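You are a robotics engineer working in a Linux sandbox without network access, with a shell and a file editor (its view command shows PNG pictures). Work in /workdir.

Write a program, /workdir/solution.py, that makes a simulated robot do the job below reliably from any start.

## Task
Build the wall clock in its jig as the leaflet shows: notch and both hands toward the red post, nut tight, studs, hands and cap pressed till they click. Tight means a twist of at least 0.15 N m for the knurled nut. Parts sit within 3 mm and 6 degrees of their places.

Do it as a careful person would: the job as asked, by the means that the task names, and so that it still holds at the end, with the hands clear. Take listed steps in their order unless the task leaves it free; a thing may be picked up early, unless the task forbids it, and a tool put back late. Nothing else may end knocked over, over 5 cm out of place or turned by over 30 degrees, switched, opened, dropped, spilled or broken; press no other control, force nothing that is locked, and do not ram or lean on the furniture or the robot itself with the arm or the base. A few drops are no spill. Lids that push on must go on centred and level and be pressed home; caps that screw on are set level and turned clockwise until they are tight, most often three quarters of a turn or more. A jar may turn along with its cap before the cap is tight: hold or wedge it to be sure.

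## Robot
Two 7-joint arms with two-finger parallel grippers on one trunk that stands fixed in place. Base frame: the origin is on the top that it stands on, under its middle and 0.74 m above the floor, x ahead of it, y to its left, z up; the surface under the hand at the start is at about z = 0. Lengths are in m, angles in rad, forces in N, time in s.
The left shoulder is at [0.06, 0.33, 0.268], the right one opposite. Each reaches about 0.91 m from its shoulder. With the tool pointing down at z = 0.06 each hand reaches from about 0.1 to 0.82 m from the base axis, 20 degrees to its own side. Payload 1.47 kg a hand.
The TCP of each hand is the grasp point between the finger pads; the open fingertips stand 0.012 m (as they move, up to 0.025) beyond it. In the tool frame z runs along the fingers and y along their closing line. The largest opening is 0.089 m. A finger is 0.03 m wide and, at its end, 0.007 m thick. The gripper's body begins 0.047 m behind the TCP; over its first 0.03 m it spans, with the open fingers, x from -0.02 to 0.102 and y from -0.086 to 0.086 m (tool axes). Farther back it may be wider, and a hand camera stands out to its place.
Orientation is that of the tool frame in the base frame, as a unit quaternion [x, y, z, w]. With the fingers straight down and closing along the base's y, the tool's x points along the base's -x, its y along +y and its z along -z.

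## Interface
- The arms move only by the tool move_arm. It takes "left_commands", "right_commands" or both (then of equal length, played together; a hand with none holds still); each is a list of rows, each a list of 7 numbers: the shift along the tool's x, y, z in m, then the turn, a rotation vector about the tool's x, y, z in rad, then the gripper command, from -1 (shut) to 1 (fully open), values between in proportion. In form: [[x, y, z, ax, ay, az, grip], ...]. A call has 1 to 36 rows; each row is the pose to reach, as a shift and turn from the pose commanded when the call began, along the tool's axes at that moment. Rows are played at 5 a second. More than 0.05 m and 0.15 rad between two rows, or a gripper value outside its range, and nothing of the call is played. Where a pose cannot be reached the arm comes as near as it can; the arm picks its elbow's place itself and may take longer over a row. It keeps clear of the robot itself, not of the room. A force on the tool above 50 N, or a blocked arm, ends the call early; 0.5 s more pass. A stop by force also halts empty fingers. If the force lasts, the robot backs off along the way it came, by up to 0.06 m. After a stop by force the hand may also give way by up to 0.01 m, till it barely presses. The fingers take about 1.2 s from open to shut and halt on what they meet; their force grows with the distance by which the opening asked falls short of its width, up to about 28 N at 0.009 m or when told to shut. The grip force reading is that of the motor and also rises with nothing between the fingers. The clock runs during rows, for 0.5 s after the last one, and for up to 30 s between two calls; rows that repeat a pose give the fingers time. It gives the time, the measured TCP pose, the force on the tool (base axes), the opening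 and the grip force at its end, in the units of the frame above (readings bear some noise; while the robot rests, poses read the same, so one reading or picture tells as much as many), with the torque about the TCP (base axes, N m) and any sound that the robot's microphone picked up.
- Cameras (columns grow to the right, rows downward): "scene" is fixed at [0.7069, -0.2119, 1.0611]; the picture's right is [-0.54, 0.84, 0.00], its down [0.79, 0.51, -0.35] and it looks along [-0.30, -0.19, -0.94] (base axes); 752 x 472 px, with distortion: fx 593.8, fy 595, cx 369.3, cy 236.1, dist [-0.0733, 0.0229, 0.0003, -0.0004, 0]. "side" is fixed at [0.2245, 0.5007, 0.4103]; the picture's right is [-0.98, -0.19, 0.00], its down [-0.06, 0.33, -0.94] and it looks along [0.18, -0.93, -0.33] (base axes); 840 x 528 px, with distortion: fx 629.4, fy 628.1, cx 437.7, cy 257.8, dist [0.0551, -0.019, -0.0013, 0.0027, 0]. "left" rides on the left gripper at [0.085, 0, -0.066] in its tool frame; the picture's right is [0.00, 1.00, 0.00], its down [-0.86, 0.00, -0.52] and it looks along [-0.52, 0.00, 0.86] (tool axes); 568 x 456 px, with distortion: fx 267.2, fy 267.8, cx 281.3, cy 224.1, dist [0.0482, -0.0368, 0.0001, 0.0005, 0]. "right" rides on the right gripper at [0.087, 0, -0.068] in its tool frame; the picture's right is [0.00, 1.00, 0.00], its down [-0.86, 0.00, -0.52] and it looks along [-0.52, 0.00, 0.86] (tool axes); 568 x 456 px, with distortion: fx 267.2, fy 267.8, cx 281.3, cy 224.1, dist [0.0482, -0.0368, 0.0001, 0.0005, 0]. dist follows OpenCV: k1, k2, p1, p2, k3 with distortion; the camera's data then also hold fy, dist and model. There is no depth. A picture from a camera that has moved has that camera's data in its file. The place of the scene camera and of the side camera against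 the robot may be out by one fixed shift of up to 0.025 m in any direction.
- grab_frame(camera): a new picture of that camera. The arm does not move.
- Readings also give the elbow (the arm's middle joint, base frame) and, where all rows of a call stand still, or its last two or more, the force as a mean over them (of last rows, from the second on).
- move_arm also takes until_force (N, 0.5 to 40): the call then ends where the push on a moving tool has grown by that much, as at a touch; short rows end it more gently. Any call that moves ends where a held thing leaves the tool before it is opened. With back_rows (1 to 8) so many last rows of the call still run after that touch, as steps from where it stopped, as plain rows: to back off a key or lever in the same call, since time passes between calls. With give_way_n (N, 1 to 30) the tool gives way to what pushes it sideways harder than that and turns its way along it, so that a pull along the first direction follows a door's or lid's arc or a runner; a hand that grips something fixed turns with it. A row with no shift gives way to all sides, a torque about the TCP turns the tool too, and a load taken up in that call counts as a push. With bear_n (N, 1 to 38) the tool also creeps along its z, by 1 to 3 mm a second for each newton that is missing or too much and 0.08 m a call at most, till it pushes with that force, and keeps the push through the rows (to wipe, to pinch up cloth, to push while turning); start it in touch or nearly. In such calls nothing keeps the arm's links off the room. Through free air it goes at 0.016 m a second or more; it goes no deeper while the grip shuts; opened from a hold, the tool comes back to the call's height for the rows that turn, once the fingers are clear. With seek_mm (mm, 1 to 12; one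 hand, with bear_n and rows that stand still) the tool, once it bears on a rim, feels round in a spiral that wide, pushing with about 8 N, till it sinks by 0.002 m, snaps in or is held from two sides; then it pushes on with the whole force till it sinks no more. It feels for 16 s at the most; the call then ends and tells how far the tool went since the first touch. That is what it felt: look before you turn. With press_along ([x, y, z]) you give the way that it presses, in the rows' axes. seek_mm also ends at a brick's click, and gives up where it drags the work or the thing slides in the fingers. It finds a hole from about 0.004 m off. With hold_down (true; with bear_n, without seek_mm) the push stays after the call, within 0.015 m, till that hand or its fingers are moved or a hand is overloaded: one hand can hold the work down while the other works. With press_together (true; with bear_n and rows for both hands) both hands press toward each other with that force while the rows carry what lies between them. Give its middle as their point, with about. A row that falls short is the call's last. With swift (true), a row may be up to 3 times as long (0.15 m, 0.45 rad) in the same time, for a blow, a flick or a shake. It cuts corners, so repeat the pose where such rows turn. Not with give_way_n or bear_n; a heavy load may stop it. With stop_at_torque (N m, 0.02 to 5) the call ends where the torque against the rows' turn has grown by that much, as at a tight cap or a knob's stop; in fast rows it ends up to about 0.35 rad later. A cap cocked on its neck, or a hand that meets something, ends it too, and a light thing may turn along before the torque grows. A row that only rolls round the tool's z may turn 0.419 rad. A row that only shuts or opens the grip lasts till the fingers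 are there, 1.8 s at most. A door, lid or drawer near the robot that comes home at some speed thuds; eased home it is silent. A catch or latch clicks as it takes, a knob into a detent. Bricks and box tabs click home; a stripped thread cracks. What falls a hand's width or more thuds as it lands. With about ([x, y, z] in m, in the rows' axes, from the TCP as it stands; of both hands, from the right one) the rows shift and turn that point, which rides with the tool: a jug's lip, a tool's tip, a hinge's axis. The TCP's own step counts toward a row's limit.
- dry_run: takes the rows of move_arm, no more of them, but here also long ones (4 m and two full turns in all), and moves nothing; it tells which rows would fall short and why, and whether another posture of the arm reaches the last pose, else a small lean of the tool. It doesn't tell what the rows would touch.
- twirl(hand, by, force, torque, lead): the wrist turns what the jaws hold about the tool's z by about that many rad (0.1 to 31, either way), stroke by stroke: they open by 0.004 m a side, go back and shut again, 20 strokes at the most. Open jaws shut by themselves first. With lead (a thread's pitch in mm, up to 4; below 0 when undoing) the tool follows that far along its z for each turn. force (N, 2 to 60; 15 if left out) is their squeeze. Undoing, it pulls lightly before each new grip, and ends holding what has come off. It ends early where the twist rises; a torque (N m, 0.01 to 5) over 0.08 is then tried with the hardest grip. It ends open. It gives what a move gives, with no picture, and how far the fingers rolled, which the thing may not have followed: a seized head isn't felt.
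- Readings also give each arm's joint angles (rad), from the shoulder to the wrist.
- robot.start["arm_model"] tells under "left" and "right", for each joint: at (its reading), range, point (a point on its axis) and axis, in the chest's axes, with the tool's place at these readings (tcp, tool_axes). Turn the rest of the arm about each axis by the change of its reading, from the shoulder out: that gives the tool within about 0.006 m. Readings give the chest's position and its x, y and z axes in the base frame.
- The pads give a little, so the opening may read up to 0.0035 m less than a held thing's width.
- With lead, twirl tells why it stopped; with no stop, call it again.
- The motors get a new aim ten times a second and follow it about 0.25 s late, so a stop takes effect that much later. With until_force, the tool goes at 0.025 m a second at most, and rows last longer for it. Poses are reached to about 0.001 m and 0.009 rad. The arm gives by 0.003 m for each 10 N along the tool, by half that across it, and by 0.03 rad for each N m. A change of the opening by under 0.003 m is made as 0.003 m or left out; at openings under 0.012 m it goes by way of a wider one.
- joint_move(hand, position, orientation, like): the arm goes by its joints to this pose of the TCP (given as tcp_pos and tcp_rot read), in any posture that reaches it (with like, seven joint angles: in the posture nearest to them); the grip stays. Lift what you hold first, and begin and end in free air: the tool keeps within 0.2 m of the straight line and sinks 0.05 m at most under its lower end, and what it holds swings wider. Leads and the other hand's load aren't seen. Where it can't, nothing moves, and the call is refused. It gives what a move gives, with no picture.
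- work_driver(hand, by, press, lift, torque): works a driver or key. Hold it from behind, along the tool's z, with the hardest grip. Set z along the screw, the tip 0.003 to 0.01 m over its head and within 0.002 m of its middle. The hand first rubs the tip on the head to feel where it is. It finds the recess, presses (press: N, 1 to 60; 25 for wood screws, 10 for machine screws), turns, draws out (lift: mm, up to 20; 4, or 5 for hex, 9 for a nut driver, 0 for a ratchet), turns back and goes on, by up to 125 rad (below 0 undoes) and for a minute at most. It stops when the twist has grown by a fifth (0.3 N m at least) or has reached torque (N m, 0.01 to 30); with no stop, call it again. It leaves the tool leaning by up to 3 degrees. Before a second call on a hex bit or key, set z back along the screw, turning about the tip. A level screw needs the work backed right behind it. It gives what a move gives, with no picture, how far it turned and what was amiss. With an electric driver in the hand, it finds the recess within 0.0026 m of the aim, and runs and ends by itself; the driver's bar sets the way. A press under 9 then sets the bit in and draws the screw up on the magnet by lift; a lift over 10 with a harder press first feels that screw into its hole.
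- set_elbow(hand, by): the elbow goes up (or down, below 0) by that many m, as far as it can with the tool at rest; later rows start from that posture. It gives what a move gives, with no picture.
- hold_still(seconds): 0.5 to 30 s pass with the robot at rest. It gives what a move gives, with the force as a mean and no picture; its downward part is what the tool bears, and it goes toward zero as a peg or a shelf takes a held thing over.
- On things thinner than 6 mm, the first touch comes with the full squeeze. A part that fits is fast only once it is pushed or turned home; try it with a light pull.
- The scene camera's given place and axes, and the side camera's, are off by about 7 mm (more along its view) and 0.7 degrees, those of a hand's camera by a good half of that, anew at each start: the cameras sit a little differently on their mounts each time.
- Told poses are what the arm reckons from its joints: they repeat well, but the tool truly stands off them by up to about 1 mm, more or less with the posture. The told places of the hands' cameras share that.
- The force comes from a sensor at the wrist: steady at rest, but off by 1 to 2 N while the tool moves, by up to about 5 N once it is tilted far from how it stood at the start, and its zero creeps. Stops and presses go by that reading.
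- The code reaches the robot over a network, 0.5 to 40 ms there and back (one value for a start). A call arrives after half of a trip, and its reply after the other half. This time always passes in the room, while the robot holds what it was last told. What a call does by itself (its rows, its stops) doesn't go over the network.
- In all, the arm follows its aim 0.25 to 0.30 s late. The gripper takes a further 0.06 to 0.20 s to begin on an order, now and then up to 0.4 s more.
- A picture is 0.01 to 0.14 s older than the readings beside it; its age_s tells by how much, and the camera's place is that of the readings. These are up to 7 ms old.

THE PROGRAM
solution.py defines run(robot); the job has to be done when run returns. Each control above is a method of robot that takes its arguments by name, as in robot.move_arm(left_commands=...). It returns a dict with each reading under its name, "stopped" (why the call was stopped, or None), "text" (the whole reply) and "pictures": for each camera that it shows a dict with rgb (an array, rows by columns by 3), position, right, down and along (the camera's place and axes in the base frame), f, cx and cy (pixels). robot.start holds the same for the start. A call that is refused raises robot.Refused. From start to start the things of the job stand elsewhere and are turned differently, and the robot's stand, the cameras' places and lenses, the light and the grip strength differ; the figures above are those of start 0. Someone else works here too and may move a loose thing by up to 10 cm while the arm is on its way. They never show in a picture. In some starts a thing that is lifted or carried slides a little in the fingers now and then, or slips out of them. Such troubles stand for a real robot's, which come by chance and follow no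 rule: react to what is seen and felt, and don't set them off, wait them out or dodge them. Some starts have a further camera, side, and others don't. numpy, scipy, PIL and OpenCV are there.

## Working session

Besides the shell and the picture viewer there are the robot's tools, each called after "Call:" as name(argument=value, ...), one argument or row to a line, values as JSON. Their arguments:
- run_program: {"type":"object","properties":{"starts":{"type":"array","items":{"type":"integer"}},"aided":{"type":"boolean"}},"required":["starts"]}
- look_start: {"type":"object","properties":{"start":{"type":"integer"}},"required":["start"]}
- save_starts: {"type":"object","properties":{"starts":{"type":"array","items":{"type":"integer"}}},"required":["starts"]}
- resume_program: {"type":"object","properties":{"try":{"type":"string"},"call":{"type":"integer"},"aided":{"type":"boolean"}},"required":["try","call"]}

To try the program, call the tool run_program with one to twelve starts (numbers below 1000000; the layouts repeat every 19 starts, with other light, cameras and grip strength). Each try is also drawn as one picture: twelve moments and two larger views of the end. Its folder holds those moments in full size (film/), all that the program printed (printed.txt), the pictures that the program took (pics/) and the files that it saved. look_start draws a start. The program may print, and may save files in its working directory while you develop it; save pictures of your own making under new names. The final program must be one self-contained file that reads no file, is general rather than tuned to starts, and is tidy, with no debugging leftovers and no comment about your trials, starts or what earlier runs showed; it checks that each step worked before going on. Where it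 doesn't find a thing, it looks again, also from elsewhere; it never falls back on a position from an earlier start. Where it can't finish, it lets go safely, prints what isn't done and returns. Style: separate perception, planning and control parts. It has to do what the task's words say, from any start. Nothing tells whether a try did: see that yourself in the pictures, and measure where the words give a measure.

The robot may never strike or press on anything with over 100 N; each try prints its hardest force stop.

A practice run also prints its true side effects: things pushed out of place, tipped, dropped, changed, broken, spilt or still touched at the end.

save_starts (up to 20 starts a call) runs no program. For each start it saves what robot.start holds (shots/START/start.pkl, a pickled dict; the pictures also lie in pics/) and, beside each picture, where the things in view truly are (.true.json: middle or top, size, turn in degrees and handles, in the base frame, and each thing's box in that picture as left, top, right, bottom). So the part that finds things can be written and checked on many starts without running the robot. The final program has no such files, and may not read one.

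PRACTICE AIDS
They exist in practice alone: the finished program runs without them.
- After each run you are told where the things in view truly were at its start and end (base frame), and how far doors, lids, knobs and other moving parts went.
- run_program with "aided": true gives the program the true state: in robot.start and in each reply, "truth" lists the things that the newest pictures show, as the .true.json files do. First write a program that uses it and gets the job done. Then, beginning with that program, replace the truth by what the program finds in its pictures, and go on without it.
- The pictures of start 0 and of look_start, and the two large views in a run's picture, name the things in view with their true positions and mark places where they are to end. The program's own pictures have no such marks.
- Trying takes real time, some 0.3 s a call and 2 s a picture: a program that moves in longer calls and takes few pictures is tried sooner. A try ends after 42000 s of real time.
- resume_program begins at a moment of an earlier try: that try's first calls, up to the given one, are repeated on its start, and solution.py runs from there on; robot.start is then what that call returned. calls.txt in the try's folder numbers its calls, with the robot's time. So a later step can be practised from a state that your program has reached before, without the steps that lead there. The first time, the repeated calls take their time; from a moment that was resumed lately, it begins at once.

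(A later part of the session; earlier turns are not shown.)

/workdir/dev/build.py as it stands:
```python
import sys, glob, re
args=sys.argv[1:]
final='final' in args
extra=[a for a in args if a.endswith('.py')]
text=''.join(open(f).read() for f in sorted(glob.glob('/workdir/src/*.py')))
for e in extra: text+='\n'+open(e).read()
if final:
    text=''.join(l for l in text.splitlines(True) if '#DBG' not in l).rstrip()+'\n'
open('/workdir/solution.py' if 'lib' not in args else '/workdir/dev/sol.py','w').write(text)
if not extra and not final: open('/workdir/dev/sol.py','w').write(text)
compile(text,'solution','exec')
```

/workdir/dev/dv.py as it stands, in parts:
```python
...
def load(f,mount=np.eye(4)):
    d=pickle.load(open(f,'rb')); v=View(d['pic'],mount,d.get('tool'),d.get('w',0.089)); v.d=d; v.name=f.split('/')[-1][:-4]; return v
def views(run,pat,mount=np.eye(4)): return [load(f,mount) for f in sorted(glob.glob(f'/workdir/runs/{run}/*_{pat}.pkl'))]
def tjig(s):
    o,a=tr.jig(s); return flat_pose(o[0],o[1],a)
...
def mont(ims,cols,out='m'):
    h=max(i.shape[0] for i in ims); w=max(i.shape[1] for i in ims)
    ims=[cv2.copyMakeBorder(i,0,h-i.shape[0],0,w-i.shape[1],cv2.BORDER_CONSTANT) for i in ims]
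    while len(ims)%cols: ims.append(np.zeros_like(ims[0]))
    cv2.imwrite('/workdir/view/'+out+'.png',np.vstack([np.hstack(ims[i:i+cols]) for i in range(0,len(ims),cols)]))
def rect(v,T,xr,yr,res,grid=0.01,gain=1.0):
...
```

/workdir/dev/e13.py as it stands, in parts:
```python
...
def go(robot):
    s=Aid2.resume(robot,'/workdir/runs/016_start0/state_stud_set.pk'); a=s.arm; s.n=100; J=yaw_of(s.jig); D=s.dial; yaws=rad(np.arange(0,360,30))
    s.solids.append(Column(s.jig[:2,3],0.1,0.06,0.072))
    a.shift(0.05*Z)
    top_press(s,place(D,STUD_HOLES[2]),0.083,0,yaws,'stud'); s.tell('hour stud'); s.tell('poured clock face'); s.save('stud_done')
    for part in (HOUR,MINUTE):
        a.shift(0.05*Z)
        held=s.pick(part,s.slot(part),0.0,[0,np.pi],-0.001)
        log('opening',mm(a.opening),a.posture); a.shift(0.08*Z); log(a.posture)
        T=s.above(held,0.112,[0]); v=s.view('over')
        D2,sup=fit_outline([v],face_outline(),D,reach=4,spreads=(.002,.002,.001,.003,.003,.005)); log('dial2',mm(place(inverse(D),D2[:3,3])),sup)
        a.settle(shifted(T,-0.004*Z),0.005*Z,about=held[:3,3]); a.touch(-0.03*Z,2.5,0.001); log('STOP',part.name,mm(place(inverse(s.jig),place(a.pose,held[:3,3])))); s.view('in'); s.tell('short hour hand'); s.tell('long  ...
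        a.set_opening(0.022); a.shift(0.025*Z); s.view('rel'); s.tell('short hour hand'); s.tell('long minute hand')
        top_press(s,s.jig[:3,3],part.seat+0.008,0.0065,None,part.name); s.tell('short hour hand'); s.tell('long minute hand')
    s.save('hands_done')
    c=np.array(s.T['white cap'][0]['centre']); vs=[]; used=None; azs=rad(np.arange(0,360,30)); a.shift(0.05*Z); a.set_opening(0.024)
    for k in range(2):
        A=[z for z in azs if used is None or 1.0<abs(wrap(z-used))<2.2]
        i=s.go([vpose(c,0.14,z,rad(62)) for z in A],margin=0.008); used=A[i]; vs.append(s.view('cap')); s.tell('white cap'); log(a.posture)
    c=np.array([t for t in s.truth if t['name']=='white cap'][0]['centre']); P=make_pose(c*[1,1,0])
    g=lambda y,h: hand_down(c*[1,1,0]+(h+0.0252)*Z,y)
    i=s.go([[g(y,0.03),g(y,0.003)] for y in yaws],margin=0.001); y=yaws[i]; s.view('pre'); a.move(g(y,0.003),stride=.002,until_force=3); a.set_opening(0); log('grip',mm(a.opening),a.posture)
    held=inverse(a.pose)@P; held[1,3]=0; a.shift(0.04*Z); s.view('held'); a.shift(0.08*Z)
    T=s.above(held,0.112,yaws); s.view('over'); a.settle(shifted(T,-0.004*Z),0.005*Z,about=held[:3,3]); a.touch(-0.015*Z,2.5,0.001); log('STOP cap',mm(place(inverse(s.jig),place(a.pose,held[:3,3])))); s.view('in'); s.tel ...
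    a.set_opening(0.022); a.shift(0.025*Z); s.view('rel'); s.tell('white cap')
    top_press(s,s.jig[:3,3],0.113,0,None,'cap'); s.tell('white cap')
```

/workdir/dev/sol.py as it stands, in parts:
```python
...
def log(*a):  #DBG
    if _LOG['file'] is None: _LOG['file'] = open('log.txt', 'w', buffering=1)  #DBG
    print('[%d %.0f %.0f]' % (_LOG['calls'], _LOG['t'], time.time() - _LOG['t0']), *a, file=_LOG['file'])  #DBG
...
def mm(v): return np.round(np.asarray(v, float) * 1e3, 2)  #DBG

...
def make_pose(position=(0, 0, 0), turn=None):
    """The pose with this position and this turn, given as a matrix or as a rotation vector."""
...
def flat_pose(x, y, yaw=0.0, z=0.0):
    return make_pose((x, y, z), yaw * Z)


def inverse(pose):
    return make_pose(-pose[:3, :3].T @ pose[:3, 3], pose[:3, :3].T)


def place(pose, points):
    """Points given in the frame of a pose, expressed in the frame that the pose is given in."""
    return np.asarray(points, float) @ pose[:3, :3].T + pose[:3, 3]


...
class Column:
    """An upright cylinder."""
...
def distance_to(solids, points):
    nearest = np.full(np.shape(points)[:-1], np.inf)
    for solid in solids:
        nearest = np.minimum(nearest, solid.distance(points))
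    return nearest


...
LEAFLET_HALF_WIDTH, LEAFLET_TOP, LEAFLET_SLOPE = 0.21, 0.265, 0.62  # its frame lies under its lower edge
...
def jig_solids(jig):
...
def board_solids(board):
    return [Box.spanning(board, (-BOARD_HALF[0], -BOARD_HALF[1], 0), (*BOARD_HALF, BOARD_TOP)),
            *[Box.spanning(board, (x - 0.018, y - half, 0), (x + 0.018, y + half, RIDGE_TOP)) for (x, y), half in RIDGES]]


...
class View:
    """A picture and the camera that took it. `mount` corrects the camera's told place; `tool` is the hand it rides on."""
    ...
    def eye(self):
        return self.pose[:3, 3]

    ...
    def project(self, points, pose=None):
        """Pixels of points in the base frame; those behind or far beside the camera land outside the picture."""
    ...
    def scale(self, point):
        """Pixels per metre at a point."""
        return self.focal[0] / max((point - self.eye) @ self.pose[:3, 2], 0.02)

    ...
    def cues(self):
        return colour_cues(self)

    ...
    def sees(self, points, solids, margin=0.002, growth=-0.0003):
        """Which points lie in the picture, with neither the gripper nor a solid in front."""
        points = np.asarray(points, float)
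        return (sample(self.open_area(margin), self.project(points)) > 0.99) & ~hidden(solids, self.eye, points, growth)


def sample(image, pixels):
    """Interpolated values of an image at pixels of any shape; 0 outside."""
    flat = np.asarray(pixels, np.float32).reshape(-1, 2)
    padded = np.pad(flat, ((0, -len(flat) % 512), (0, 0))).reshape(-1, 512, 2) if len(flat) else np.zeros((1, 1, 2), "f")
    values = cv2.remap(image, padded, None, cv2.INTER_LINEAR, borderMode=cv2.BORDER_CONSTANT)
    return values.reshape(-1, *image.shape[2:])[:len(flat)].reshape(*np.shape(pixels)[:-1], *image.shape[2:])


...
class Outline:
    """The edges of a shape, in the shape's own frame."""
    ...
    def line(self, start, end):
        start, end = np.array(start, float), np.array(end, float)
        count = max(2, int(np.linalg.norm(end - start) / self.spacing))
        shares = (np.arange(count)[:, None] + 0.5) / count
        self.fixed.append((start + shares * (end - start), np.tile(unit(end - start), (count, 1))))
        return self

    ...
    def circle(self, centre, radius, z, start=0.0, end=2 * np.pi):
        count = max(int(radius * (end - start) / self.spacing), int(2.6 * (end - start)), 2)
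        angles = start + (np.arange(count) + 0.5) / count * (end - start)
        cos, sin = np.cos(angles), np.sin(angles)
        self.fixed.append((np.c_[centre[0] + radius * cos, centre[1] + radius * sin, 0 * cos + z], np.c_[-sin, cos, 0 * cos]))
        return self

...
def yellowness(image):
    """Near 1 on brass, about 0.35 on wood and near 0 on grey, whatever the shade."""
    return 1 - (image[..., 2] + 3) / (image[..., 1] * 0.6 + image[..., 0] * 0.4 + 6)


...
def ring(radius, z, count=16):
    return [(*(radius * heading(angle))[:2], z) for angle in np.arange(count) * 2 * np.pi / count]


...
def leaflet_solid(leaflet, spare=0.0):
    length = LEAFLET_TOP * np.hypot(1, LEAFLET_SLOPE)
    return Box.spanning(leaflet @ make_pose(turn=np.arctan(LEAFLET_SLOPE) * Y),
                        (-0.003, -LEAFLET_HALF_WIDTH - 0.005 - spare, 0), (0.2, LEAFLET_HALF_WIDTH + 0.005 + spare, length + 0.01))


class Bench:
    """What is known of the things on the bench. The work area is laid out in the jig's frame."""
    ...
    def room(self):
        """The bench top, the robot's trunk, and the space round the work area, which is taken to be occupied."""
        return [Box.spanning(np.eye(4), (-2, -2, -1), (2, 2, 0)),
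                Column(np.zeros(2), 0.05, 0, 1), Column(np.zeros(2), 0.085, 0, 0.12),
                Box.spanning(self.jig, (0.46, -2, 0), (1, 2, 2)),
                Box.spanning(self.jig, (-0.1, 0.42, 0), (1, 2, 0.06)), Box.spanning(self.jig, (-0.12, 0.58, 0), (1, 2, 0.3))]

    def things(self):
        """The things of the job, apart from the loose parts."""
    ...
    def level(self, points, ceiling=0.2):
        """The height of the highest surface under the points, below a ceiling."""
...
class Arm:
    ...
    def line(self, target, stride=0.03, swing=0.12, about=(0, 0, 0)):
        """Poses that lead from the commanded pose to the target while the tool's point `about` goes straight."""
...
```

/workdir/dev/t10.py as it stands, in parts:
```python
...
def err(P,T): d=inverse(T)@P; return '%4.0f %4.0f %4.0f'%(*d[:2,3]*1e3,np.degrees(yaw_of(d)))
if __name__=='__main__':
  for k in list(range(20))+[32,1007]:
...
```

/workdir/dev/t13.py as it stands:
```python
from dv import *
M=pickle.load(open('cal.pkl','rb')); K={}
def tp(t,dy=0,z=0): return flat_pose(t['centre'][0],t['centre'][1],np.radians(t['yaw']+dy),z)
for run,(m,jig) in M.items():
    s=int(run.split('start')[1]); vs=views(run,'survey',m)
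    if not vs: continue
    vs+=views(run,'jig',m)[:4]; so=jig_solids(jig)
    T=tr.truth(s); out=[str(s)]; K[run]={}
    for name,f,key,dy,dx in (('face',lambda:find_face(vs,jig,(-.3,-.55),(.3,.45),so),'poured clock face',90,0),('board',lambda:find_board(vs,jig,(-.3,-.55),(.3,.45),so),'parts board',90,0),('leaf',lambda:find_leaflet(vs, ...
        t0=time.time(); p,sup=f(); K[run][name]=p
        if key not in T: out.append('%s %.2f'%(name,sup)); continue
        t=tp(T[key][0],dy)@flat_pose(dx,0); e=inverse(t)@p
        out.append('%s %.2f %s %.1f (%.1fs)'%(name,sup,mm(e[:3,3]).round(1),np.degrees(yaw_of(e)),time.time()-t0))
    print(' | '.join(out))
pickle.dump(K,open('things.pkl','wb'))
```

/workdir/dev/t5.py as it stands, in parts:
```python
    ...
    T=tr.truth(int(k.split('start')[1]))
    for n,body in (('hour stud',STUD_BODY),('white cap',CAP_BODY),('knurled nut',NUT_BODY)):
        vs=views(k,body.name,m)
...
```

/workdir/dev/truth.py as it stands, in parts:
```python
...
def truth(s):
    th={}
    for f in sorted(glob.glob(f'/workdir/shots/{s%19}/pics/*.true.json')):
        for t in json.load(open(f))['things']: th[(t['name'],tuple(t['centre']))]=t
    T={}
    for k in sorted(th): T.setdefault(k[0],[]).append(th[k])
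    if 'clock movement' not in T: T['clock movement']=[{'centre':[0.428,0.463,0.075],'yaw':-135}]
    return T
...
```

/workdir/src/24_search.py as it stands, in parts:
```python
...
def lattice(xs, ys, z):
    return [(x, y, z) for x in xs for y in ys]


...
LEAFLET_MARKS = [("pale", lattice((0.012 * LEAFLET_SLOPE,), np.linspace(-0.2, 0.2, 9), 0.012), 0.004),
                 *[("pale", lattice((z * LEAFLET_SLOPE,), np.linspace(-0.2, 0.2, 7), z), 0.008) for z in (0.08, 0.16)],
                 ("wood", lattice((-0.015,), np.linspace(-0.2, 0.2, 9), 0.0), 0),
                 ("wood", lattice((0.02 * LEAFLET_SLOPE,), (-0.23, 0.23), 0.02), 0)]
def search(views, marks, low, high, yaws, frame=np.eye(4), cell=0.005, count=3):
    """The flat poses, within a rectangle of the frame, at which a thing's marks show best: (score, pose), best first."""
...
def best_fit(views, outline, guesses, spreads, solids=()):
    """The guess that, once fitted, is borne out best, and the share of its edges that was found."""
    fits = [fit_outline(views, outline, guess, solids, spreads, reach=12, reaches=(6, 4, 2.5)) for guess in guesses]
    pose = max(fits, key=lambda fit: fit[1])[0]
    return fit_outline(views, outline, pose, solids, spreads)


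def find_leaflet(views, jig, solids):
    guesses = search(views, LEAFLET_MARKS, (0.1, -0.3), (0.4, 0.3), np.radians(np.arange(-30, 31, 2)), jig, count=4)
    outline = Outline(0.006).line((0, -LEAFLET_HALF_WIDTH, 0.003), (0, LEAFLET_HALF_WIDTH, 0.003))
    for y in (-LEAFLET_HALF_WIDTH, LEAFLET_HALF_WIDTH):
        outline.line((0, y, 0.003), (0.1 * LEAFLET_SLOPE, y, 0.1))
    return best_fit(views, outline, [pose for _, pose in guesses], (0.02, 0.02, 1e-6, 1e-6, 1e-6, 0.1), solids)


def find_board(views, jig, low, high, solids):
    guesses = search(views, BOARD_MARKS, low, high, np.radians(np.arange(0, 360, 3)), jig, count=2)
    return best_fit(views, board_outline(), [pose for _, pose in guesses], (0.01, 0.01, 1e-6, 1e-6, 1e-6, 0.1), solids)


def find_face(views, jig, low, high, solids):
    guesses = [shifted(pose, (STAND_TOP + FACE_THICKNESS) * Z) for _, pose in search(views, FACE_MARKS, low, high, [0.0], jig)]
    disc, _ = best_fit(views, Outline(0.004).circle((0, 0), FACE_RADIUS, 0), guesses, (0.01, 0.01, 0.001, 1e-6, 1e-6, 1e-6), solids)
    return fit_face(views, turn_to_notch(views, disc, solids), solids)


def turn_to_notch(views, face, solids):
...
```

```bash
cd /workdir && python3 - <<'EOF'
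p='src/24_search.py'; s=open(p).read()
old=s[s.index('def find_leaflet'):s.index('def find_board')]
new='''def find_leaflet(views, jig, solids):
    guesses = search(views, LEAFLET_MARKS, (0.1, -0.3), (0.4, 0.3), np.radians(np.arange(-30, 31, 2)), jig, count=4)
    foot, sides = Outline(0.006).line((0, -LEAFLET_HALF_WIDTH, 0.003), (0, LEAFLET_HALF_WIDTH, 0.003)), Outline(0.004)
    pose, support = best_fit(views, foot, [pose for _, pose in guesses], (0.02, 1e-6, 1e-6, 1e-6, 1e-6, 0.1), solids)
    for y in (-LEAFLET_HALF_WIDTH, LEAFLET_HALF_WIDTH):
        sides.line((0, y, 0.003), (0.1 * LEAFLET_SLOPE, y, 0.1))

    def edge_step(trial):
        """How much paler it is just inside the side edges than just outside."""
        points = place(trial, lattice((0,), (-1, 1), 0))[:, None] - trial[:3, 3]
        rise = place(trial, [(z * LEAFLET_SLOPE, 0, z) for z in np.arange(0.01, 0.08, 0.005)])
        inside, outside = (rise + points * (LEAFLET_HALF_WIDTH + offset) for offset in (-0.003, 0.005))
        return sum(np.sum((sample(view.cues["pale"], view.project(inside)) - sample(view.cues["pale"], view.project(outside)))
                          * (sample(view.cues["seen"], view.project(outside)) > 0.9)) for view in views)

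    return max((pose @ flat_pose(0, y) for y in np.arange(-0.15, 0.15, 0.003)), key=edge_step), support


'''
new=new.replace(''', Outline(0.004)
''','\n').replace('foot, sides = ','foot = ').replace('''    for y in (-LEAFLET_HALF_WIDTH, LEAFLET_HALF_WIDTH):
        sides.line((0, y, 0.003), (0.1 * LEAFLET_SLOPE, y, 0.1))
''','')
s=s.replace(old,new)
s+='''def find_spots(views, grid, cell, solids):
    """Where on a grid of points something small stands out as brass or as white: (strength, brass, point), best first."""
    coarse = grid[1::3, 1::3]
    sums, counts = np.zeros((2, *grid.shape[:2])), np.zeros(grid.shape[:2])
    for view in views:
        seen = view.sees(coarse, solids, 0.004, 0.003) & (np.linalg.norm(coarse - view.eye, axis=-1) < 0.5)
        seen = cv2.erode(cv2.resize(seen.astype("f"), grid.shape[1::-1]), np.ones((3, 3), np.uint8)) > 0.99
        colours = sample(view.image, view.project(grid))
        weight = seen / (0.05 + np.linalg.norm(grid - view.eye, axis=-1)) ** 2
        for total, cue, width in zip(sums, (yellowness(colours), np.log(colours[..., 2] + 10)), (0.034, 0.022)):
            size = np.ones((round(width / cell) | 1,) * 2, np.uint8)
            cue = cv2.GaussianBlur(cue, (0, 0), 0.7)
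            ground = cv2.dilate(np.where(seen, cv2.erode(np.where(seen, cue, 9), size), -9), size)
            total += weight * cv2.GaussianBlur(np.minimum(cue - ground, 0.45) * seen, (0, 0), 0.003 / cell)
        counts += weight
    spots = []
    for brass, strength in zip((True, False), sums / np.maximum(counts, 1e-6)):
        peaks = (strength == ndimage.maximum_filter(strength, round(0.018 / cell))) & (strength > 0.13)
        spots += [(strength[i, j], brass, grid[i, j]) for i, j in zip(*np.nonzero(peaks))]
    return sorted(spots, key=lambda spot: -spot[0])


'''
open(p,'w').write(s)
EOF
python3 dev/build.py lib; cd dev; timeout 550 python3 t13.py | sed 's/.*| leaf/leaf/'; cat > t15.py <<'EOF'
from dv import *
M=pickle.load(open('cal.pkl','rb')); K=pickle.load(open('things.pkl','rb'))
def setup(run):
    m,jig=M[run]; s=int(run.split('start')[1]); vs=views(run,'survey',m)+views(run,'jig',m)[:4]
    b=Bench(jig); b.board=K[run]['board']; b.leaflet=K[run]['leaf']; b.face=K[run]['face']; b.stand=b.face[:2,3]
    solids=b.room()[1:3]+b.things()+[Column(np.array([.06,y]),.075,0,.3) for y in (-.33,.33)]
    T=tr.truth(s); L=[(k,t) for k in ('hour stud','knurled nut','white cap') for t in T.get(k,[])]
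    return s,vs,b,solids,L
if __name__=='__main__':
  for run in K:
    s,vs,b,solids,L=setup(run); t0=time.time()
    cell=.002; xs,ys=(np.arange(a,c,cell) for a,c in zip(b.AREA_LOW,b.AREA_HIGH))
    grid=place(b.jig,np.stack(np.meshgrid(xs,ys,[0.],indexing='ij'),-1)[:,:,0]); grid[...,2]=b.level(grid,0.02)+.006
    sp=find_spots(vs,grid,cell,solids); out=[]; hit=set()
    for st,br,p in sp:
        d=[np.linalg.norm(p[:2]-t['centre'][:2]) for k,t in L]; i=np.argmin(d)
        if d[i]<.012 and br==(L[i][0]!='white cap'): out.append('%s:%.2f(%.0f)'%(L[i][0][-4:],st,d[i]*1e3)); hit.add(i)
        else:
            q=place(inverse(b.board),p); onb=abs(q[0])<.085 and abs(q[1])<.13
            out.append('%s%.2f%s'%('B' if br else 'W',st,'b' if onb else str(mm(place(inverse(b.jig),p)[:2]).astype(int).tolist()).replace(' ','')))
    print(s,len(L),'missed',[(L[i][0],mm(place(inverse(b.jig),L[i][1]['centre']))) for i in range(len(L)) if i not in hit],' '.join(out),'%.1fs'%(time.time()-t0))
EOF
timeout 500 python3 t15.py
```

```text
leaf 0.77 [2. 4. 0.] -0.4 (0.6s)
leaf 0.67
leaf 0.63 [3.3 3.  0. ] -0.3 (0.6s)
leaf 0.60 [3.1 1.4 0. ] -0.4 (0.6s)
leaf 0.82 [ 4.8 -0.2  0. ] 0.8 (0.6s)
leaf 0.57 [ 1.5 -3.   0. ] -0.6 (0.5s)
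leaf 0.80 [3.5 5.8 0. ] -0.3 (0.6s)
leaf 0.68 [2.7 2.1 0. ] -0.3 (0.6s)
leaf 0.79
leaf 0.59 [3.7 7.  0. ] -0.5 (0.6s)
leaf 0.65 [3.7 4.2 0. ] 0.0 (0.6s)
17 6 missed [('knurled nut', array([  89.18, -209.73,   12.  ]))] B0.42b stud:0.39(2) W0.37[290,-374] stud:0.37(4) W0.36b stud:0.35(2) stud:0.35(1) W0.34[76,-68]  cap:0.33(5) W0.27[132,-320] B0.27b W0.26b W0.26b W0.26[72,40] W0.25[-98,94] W0.24[-52,130] W0.24b W0.24b W0.23[58,30] W0.23b W0.21[60,4] W0.21[76,60] B0.21b W0.19[82,8] W0.18[94,-56] W0.18[-24,252] W0.17[72,-48] W0.17b W0.17[-98,22] W0.16[-36,46] W0.16[60,-30] W0.15[-20,58] W0.15[102,-326] W0.15[272,248] B0.15[-140,112] W0.15b W0.15[106,60] W0.14[-108,-286] W0.14b W0.14[-22,-56] W0.14[94,58] W0.13[-36,60] 0.7s
4 6 missed [] stud:0.42(0) B0.40b stud:0.35(2) W0.34b  cap:0.34(2) W0.30b W0.29[36,94] W0.29[12,82] stud:0.28(3) W0.28[-68,90] W0.28b W0.28[72,60] W0.27[52,28] W0.27[52,18] W0.25[-54,88] B0.24b  nut:0.23(10) stud:0.22(2) W0.21[0,100] W0.20b B0.20[108,-20] W0.20b W0.20b W0.19[66,40] W0.19[48,100] W0.19[-36,60] W0.19[88,58] W0.18b W0.18[-36,46] W0.18[-22,58] W0.17[48,-38] W0.17b B0.16b W0.15b W0.15[86,-66] W0.15[-26,-60] W0.15[4,-412] W0.15[-224,-196] W0.15[108,-10] W0.14[-136,-484] W0.14[116,-580] W0.14[270,250] W0.13[308,-254] W0.13[-106,-284] 0.7s
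1 6 missed []  nut:0.42(5) B0.40b W0.39[76,-60] W0.38b stud:0.36(2) stud:0.35(2)  cap:0.34(2) stud:0.34(4) W0.32b W0.31b W0.30b stud:0.28(5) B0.28b W0.27b W0.26[48,36] W0.26[60,240] W0.26[130,6] W0.24[52,226] B0.23b W0.23[80,-80] W0.23b W0.22[-22,-56] W0.20b W0.20[-42,192] W0.18b W0.16[-114,-16] W0.15b W0.15[-20,58] W0.14[32,-66] B0.14[-56,188] W0.14[90,-66] W0.14b W0.13b 0.6s
10 6 missed [('hour stud', array([-9.31, 70.4 , 16.  ]))] W0.43b  nut:0.40(5) stud:0.40(2) stud:0.36(2) W0.36[-142,10] B0.35b  cap:0.35(3) W0.28[48,36] W0.26[-2,210] stud:0.24(5) W0.24[-24,-60] W0.23b W0.23b W0.22[70,-62] W0.20[-62,42] W0.19[-20,60] W0.18[-68,-66] W0.17[74,40] W0.17[76,-262] W0.17[58,18] W0.17b W0.16[-38,46] W0.16[-36,60] W0.15[48,-38] W0.15[84,-68] W0.14[-164,-82] W0.14[96,-260] W0.13b W0.13[208,398] B0.13[-62,192] 0.7s
13 6 missed []  nut:0.44(5) W0.33b B0.33b W0.33[112,6] W0.32b stud:0.30(1) stud:0.30(2) W0.30[-98,128] W0.30[52,36] W0.30[52,0] stud:0.29(3)  cap:0.27(3) W0.25b W0.25b W0.24b W0.24[86,-440] W0.23[-24,-62] stud:0.21(4) W0.21b W0.20[-80,-580] W0.19b W0.19[-36,60] B0.18b W0.18[-22,58] B0.17[-84,134] W0.17[-34,46] W0.17[270,250] B0.16b W0.14[40,60] W0.14[112,28] B0.14[-66,130] W0.13b W0.13[-94,-26] 0.6s
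14 6 missed []  nut:0.44(2) stud:0.41(3)  cap:0.36(2) W0.36[-20,-60] stud:0.35(1) B0.34b stud:0.32(4) W0.31b W0.28b stud:0.28(2) W0.26[8,-62] B0.21b W0.19b W0.19b W0.18[-20,60] W0.17[-38,46] W0.17[-38,-50] W0.16[8,204] B0.16b W0.15[24,-78] W0.15[-106,-284] W0.15[48,-40] W0.15[40,-66] B0.14[-48,214] W0.14[-36,60] W0.14[-68,18] W0.13[96,58] B0.13[8,-74] 0.6s
18 6 missed []  nut:0.41(3) W0.41b B0.40b stud:0.38(3) W0.37[102,-228] W0.35b stud:0.35(2) stud:0.35(3) W0.35b  cap:0.34(4) W0.31[66,40] W0.30b W0.30[54,36] stud:0.30(3) W0.28b W0.27[-24,-56] W0.26b W0.25b B0.23b W0.21[288,-294] W0.20[66,124] B0.19b W0.18[-38,46] W0.18[-36,60] W0.18b W0.17[264,-286] W0.17[70,-62] W0.17[126,228] W0.17[72,60] B0.17[-16,132] W0.16[272,250] W0.16[84,-60] W0.15b W0.15[-22,-580] W0.15[26,-62] W0.15[16,-66] W0.14[24,-580] W0.14[-20,58] W0.14[48,-38] W0.14b W0.13[234,-276] 0.6s
2 6 missed [] stud:0.39(5) W0.38b  nut:0.35(4) stud:0.35(2)  cap:0.34(1) stud:0.33(1) W0.33b W0.33[-122,-14] stud:0.32(1) W0.32[-20,82] W0.31[112,8] W0.30[46,38] W0.28b W0.27b W0.24b W0.23[6,192] W0.23[-36,46] W0.22[-48,42] W0.21b B0.21b W0.20[-20,-58] W0.20[0,202] B0.18b W0.18[-62,40] W0.18[-36,60] W0.18[270,248] B0.17b W0.17[-2,168] W0.16[-42,-96] W0.16[-56,-74] W0.16b W0.15[-8,234] W0.15[-24,-96] W0.15[98,-66] W0.14b W0.14[112,34] W0.14b W0.14[72,60] W0.14[112,48] W0.14[48,-38] W0.14[-106,-282] W0.13[28,-58] W0.13[-138,-120] W0.13[-26,-82] W0.13[70,-68] W0.13[-20,60] 0.6s
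25 6 missed []  nut:0.43(3) W0.43b W0.40[-26,-78] W0.40[-6,-78] W0.39[8,-78] W0.38[-66,208] stud:0.38(3) W0.37b stud:0.35(2) stud:0.32(2) stud:0.32(2)  cap:0.32(5) W0.31[-36,-50] W0.30[-66,-68] W0.30[-24,-66] W0.29b W0.29b B0.27b W0.26[-184,20] B0.26b B0.25[-16,-74] B0.25[2,-74] W0.25[308,-232] W0.24[-236,-492] W0.23b W0.22b W0.22[194,-396] W0.22b B0.20[-66,-74] B0.19b W0.19[270,250] W0.18[36,-92] W0.18[-38,46] W0.18[-24,58] W0.17[-50,42] B0.17[-32,190] W0.17[-60,40] W0.16[14,-62] W0.16[-36,60] W0.15[96,58] B0.15b B0.15[-44,198] W0.14b W0.14[16,396] W0.14[96,-66] W0.13b W0.13b 0.5s
7 6 missed [('hour stud', array([ -54.56, -449.03,    6.  ]))] stud:0.42(2) W0.39[-132,114]  nut:0.39(6) W0.38[54,-78] W0.38[68,-78] W0.38[-36,-50] W0.38[36,-78] W0.37b stud:0.36(3) W0.34b stud:0.34(3) W0.34b W0.33b W0.33[-84,-432]  cap:0.32(2) W0.30b W0.30b W0.29b W0.29b B0.29[42,-74] W0.28b B0.28b B0.28[60,-74] W0.23[32,-50] B0.23b W0.23b W0.22[120,-360] W0.21[34,-62] B0.21b W0.21[-38,46] B0.20[-100,118] W0.20[-20,-58] W0.20[48,-38] W0.19b W0.18[-66,-74] W0.18b B0.17[-30,138] W0.17[108,-66] W0.17[94,-66] W0.17[-22,60] W0.16[170,-580] W0.16[-34,60] W0.16[262,-580] W0.16[270,248] W0.16[98,-366] W0.16[-152,-284] W0.16[96,58] B0.15b B0.15[4,-74] B0.15b W0.15[182,-580] W0.15b W0.15[-12,162] B0.14[192,48] W0.14b W0.14b B0.13b B0.13[308,-254] W0.13[-68,18] W0.13[280,-580] 0.6s
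8 6 missed []  cap:0.42(4)  nut:0.40(8)  nut:0.40(5) W0.39[-60,-132] W0.39[132,-18] W0.38[132,-8] stud:0.38(5) stud:0.36(3) stud:0.36(2) stud:0.36(3) W0.29b B0.28b W0.27[48,214] W0.25b W0.24[48,36] B0.24b B0.23b W0.23b W0.23b W0.22b W0.22b W0.20[-22,-58] W0.18[-20,58] W0.18b W0.17[296,-438] W0.17[58,34] W0.16[270,248] W0.15b W0.15[-38,46] W0.15[96,-60] W0.15[-226,-154] W0.14[60,202] W0.14[184,-94] W0.14b W0.14[-108,-286] B0.14[-24,202] W0.13b W0.13[70,-62] W0.13[48,-38] 0.6s
```

```bash
cd /workdir/dev && cat > t16.py <<'EOF'
from t15 import *
def crop(v,p,r=0.022,n=130):
    c=v.project(p); s=v.scale(p)*r
    xs=np.linspace(-s,s,n); P=c+np.stack(np.meshgrid(xs,xs),-1)
    return (255*np.clip(cv2.remap(v.image[:,:,::-1].copy(),P.astype('f'),None,cv2.INTER_CUBIC)/255,0,1)**0.85).astype(np.uint8)
if __name__=='__main__':
    ims=[]
    for run in K:
        s,vs,b,solids,L=setup(run); row=[]
        sel=[t for k,t in L if k=='white cap']+[t for k,t in L if (s,k)==(17,'knurled nut') or k=='hour stud' and s in (10,7) and (t['centre'][2]>.01 if s==10 else place(inverse(b.jig),t['centre'])[1]<-.44)]
        for t in sel:
            p=np.array(t['centre']); ok=sorted([v for v in vs if v.sees(p[None],solids)[0]],key=lambda v:np.linalg.norm(v.eye-p))[:6]
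            row+=[crop(v,p) for v in ok]+[np.zeros((130,130,3),np.uint8)]*(6-len(ok))
            cv2.putText(row[-6],str(s),(2,14),0,.5,(0,255,0),1)
        ims+=row
    mont(ims,12)
EOF
python3 t16.py
```

```text
(no output)
```

View /workdir/view/m.png

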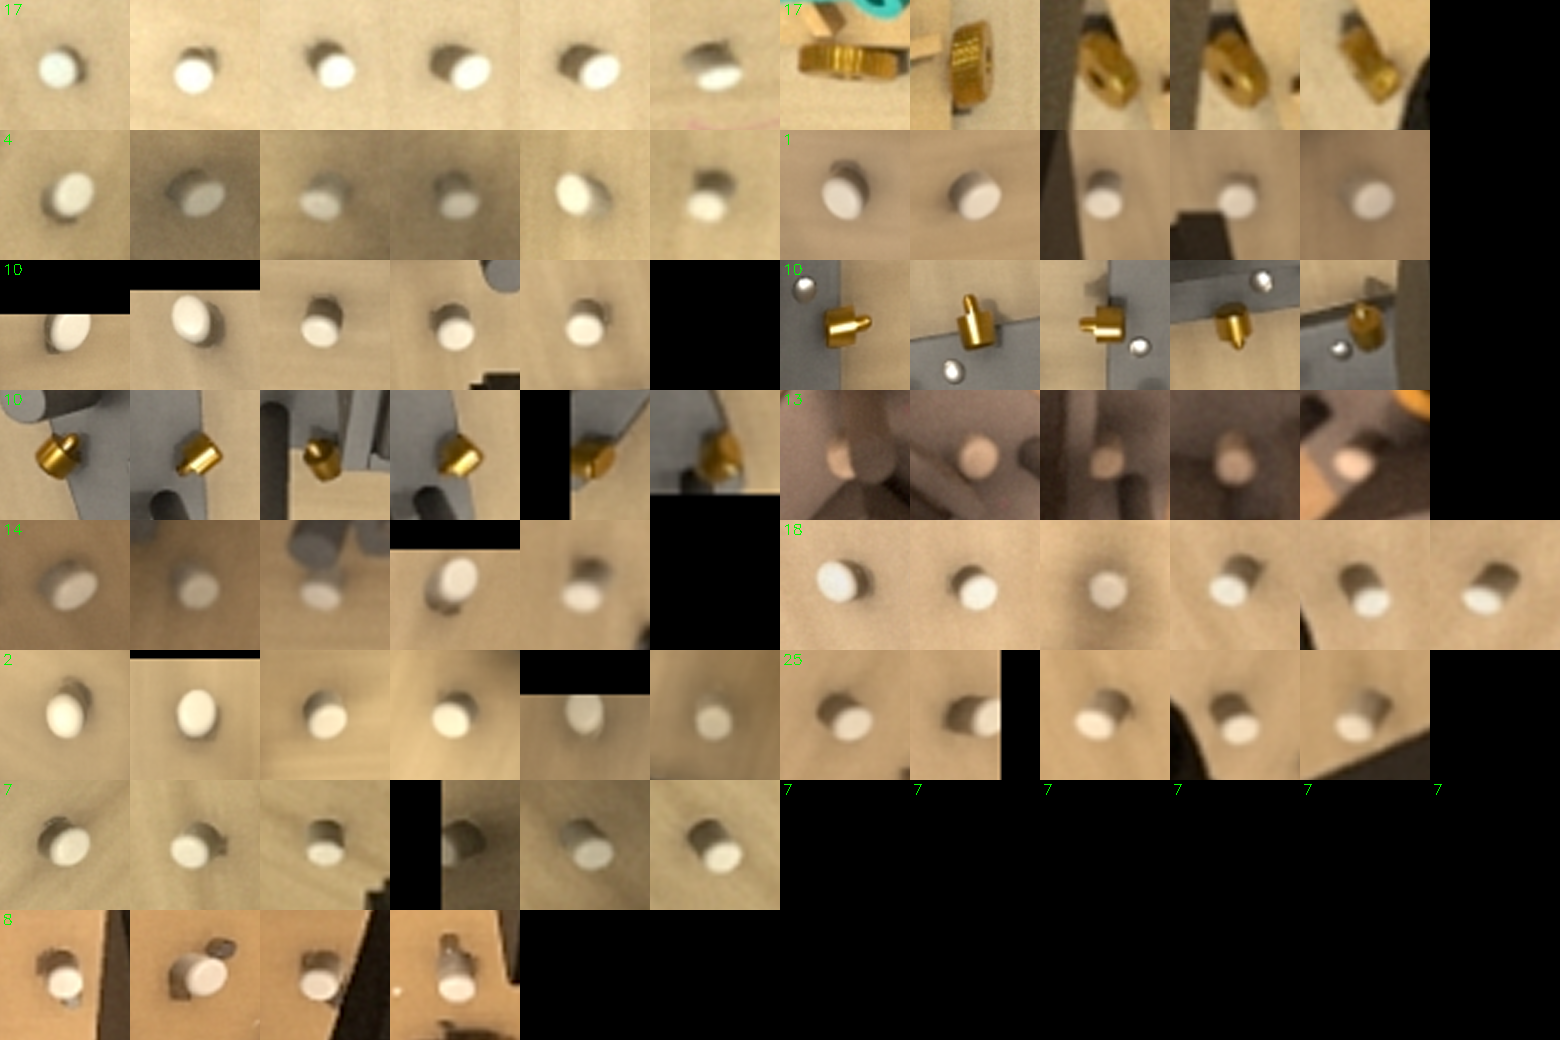

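```bash
cd /workdir/dev && cat > t17.py <<'EOF'
from dv import *
def tp(t,dy=0,z=0): return flat_pose(t['centre'][0],t['centre'][1],np.radians(t['yaw']+dy),z)
for s in range(19):
    T=tr.truth(s); jig=tjig(s); out=[]
    so={'jig':jig_solids(jig)[1:],'plate':jig_solids(jig)[:1],'trunk':[Column(np.zeros(2),0.001,0,1)],'foot':[Column(np.array([.06,y]),.001,0,.3) for y in (-.33,.33)]}
    if 'parts board' in T: so['board']=board_solids(tp(T['parts board'][0],90))[:1]; so['ridge']=board_solids(tp(T['parts board'][0],90))[1:]
    if 'leaflet' in T: so['leaf']=[leaflet_solid(tp(T['leaflet'][0],90)@flat_pose(-.0935,0))]
    so['face']=[Column(np.array(T['poured clock face'][0]['centre']),.1,0,.046)]
    L=[(k,t) for k in ('hour stud','knurled nut','white cap') for t in T.get(k,[])]
    for k,t in L:
        p=np.array(t['centre']); near=[(n,distance_to(v,p)) for n,v in so.items()]+[(k2[-4:],np.linalg.norm(p-t2['centre'])) for k2,t2 in L if t2 is not t]
        near=' '.join('%s%.0f'%(n,d*1e3) for n,d in near if d<{'trunk':.16,'foot':.14,'leaf':.06}.get(n,.03))
        q=place(inverse(jig),p)
        if near or t['tilt'] not in (0,92) or np.hypot(*q[:2])<.17: out.append('%s(%.0f,%.0f,%.0f)t%d[%s]'%(k[-4:].strip(),*q*1e3,t['tilt'],near))
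    print(s,len(L),' '.join(out))
ims=[]
for s,cam in ((7,'scene'),(7,'left'),(7,'right')):
    st=pickle.load(open(f'/workdir/shots/{s}/start.pkl','rb')); v=View(st['pictures'][cam]); c=v.project(np.array([0,0,0.]))
    ims.append(rect(v,np.eye(4),(-.15,.2),(-.17,.17),0.0007,.05))
mont(ims,3)
EOF
python3 t17.py
```

```text
0 6 stud(86,-96,6)t92[plate26] nut(-42,-490,5)t0[trunk154] cap(111,-267,6)t0[foot136]
1 6 stud(-54,-349,8)t180[board9] stud(75,-92,6)t92[plate22] stud(-112,-18,6)t92[] nut(136,0,5)t0[plate21] cap(34,120,6)t0[]
2 6 stud(-153,-102,6)t92[foot124] stud(141,-129,6)t92[leaf52] stud(-13,108,6)t92[face1] nut(-127,-13,5)t0[] cap(40,103,6)t0[]
3 6 stud(-161,-263,6)t92[foot105] stud(-82,-92,6)t92[plate25] stud(-119,-40,6)t92[]
4 6 stud(-119,-479,6)t92[trunk156] stud(6,-414,6)t92[board30] stud(63,25,16)t92[jig25 plate6] nut(122,-21,11)t37[jig28 plate7]
5 6 stud(-98,-32,6)t92[plate28] cap(162,-136,6)t0[leaf34]
6 6 
7 6 stud(-88,-419,6)t92[trunk111] stud(-54,-449,6)t92[trunk83] stud(-136,-284,6)t92[foot132] stud(-29,-50,16)t92[jig14 plate6] cap(-124,-86,6)t0[]
8 6 stud(167,-93,6)t92[leaf52] stud(-59,-109,6)t92[] nut(147,-13,5)t0[] cap(9,-284,20)t0[board6]
9 6 stud(-123,-30,6)t92[] stud(164,-33,6)t92[leaf54] nut(161,-299,5)t0[leaf57] cap(180,-222,6)t0[leaf39]
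10 6 stud(-9,71,16)t92[plate6] stud(-66,37,16)t92[jig15 plate6] nut(-146,12,5)t0[] cap(-43,105,6)t0[]
11 6 stud(-95,-460,6)t92[trunk139] stud(157,-310,6)t92[leaf41] stud(172,-95,6)t92[leaf30] nut(139,56,5)t0[plate24] cap(-160,-38,6)t0[]
12 6 stud(146,-190,6)t92[leaf56] stud(-46,-114,6)t92[board21] nut(136,-149,5)t0[leaf55] cap(-52,-345,20)t0[board6]
13 6 stud(85,-440,6)t92[trunk159] stud(-105,-30,6)t92[] stud(-149,64,6)t92[] stud(102,-76,8)t180[plate6] nut(57,4,15)t0[jig21 plate5] cap(37,44,16)t0[jig8 plate6]
14 6 stud(-167,-272,6)t92[foot127] stud(1,-48,16)t92[jig12 plate6] nut(247,-304,5)t0[leaf54] cap(134,-88,6)t0[plate26]
15 6 stud(-38,-82,6)t92[jig26 plate12 board28] stud(65,79,6)t92[jig20 plate9] nut(136,-262,5)t0[foot121] cap(16,-231,20)t0[board6]
16 6 stud(47,-94,6)t92[plate24] stud(3,-35,6)t92[jig-0 plate-4] nut(-69,8,5)t0[plate-1] cap(-113,-252,6)t0[foot114]
17 6 stud(122,-323,6)t92[foot95] stud(79,14,16)t92[jig20 plate6] stud(-114,22,6)t92[] nut(89,-208,12)t43[board8 ridge19]
18 6 stud(112,-223,6)t92[board29] nut(68,-140,12)t41[board10 ridge30] cap(-106,58,6)t0[]
```

View /workdir/view/m.png

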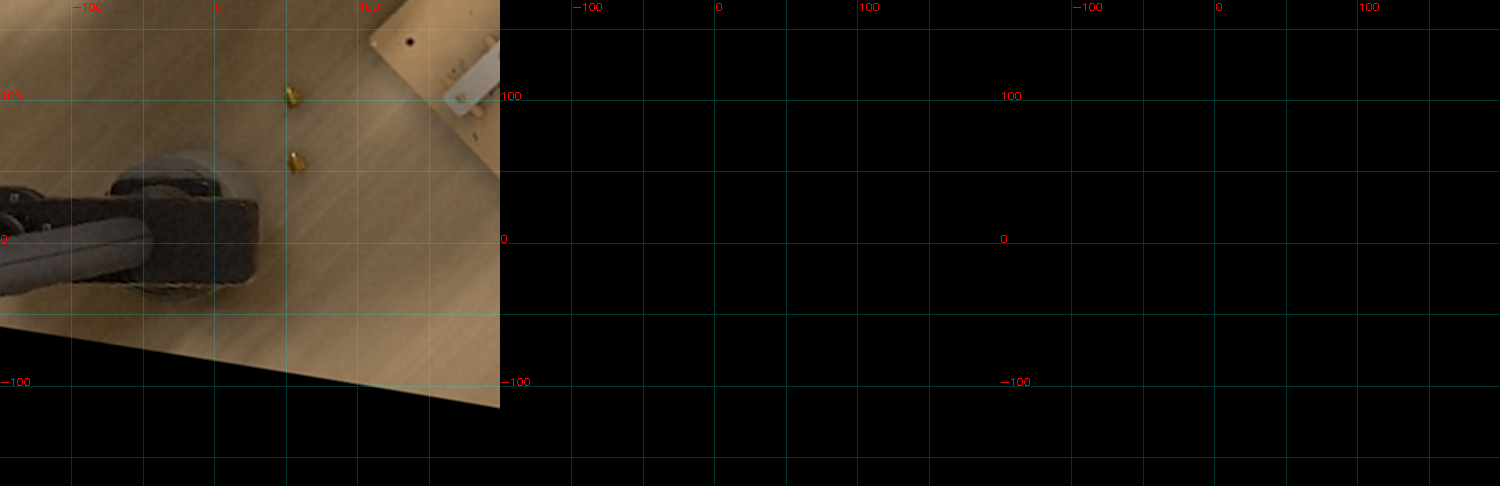

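```bash
cd /workdir/dev && cat > t18.py <<'EOF'
from t15 import *
c=[]
for run in K:
    s,vs,b,solids,L=setup(run); P=np.array([(0,0,z) for z in np.arange(0,.3,.02)])
    for v in vs: c.append((v.sees(P,[]).sum()/np.linalg.norm(v.eye-[0,0,.05]),s,v))
c.sort(key=lambda x:-x[0]); ims=[]; used=set()
for sc,s,v in c:
    if s in used: continue
    used.add(s); im=(255*(v.image[:,:,::-1]/255)**0.55).astype(np.uint8).copy()
    for r,z,col in ((.055,0,(0,255,0)),(.05,.05,(255,255,0)),(.05,.1,(0,255,255)),(.05,.15,(0,0,255)),(.05,.2,(255,0,255))):
        for p in v.project(np.array(ring(r,z,40))): cv2.circle(im,tuple(p.astype(int).tolist()),1,col,-1)
    ims.append(im); print(s,v.eye)
    if len(ims)==6: break
mont(ims,3)
EOF
python3 t18.py; python3 - <<'EOF'
import json,glob
for s in range(19):
    n=set()
    for f in glob.glob(f'/workdir/shots/{s}/pics/*.true.json'): n|={t['name'] for t in json.load(open(f))['things']}
    if 'clock movement' not in n: print('no movement',s)
EOF
```

```text
13 [0.0434 0.1968 0.2957]
7 [0.0582 0.0769 0.2985]
2 [ 0.2743 -0.0703  0.3049]
4 [0.2315 0.1363 0.2947]
14 [0.6485 0.4188 0.2264]
8 [0.3461 0.0021 0.2993]
no movement 16
```

View /workdir/view/m.png

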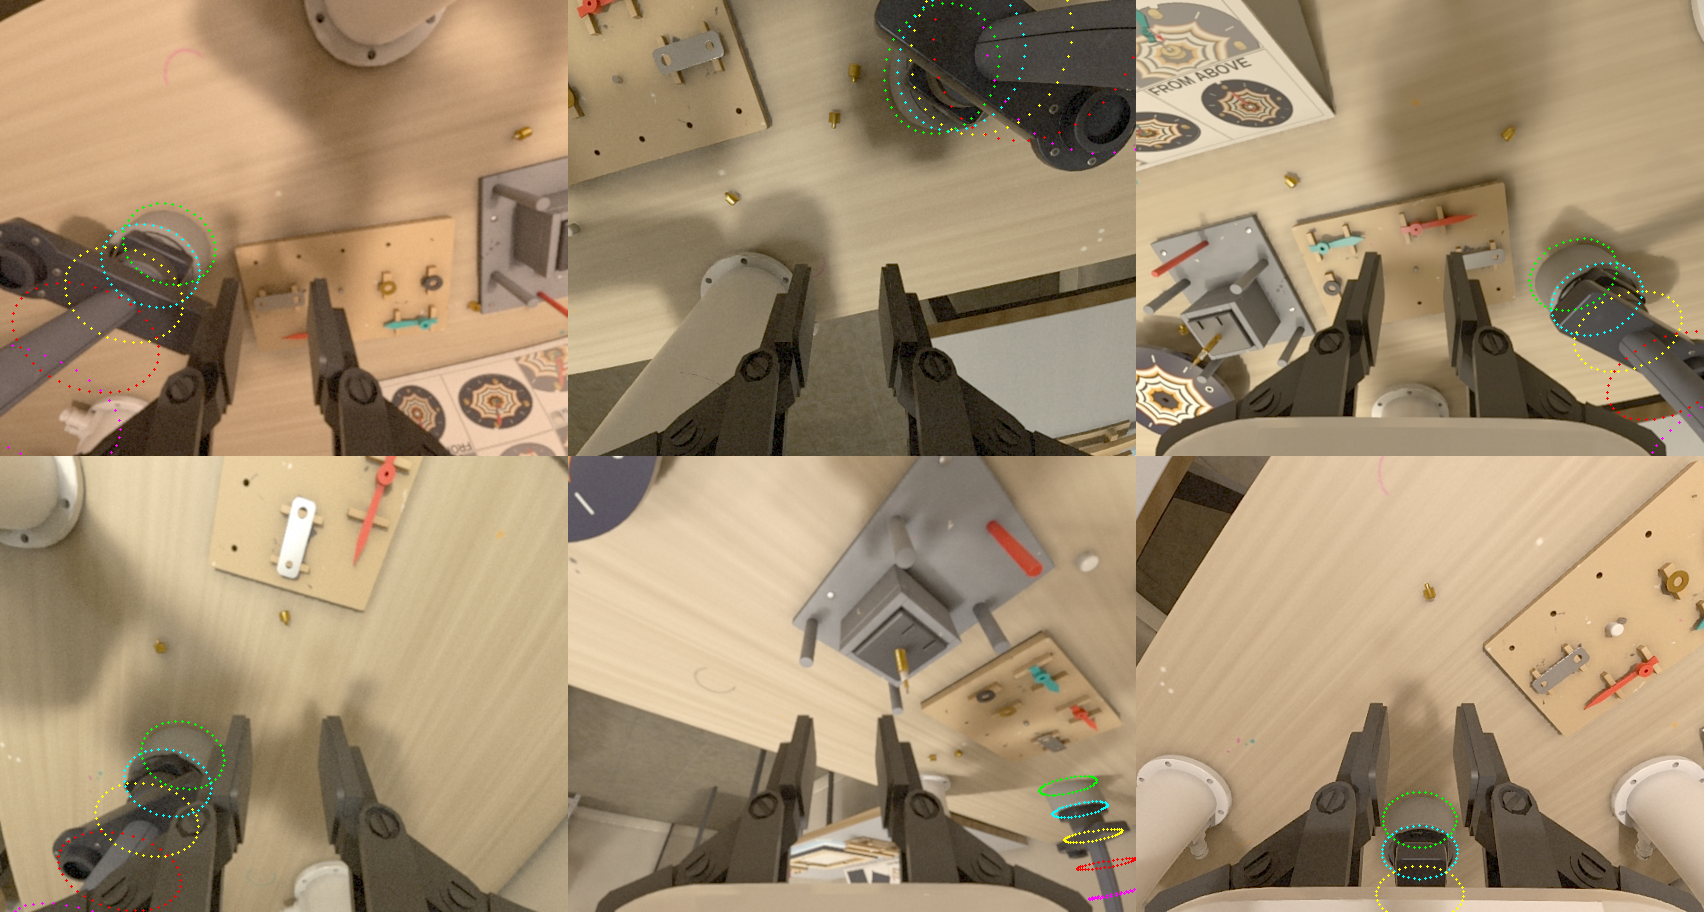

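```bash
cd /workdir/dev && cat >> t18.py <<'EOF'
used=set(); V=[]
for sc,s,v in c:
    if s not in used: used.add(s); V.append(v)
mont([rect(v,make_pose((0,0,z)),(-.13,.11),(-.08,.08),0.0006,.02,1.8) for z in (.1,.12) for v in V[:4]],4)
EOF
python3 t18.py >/dev/null
```

```text
(no output)
```

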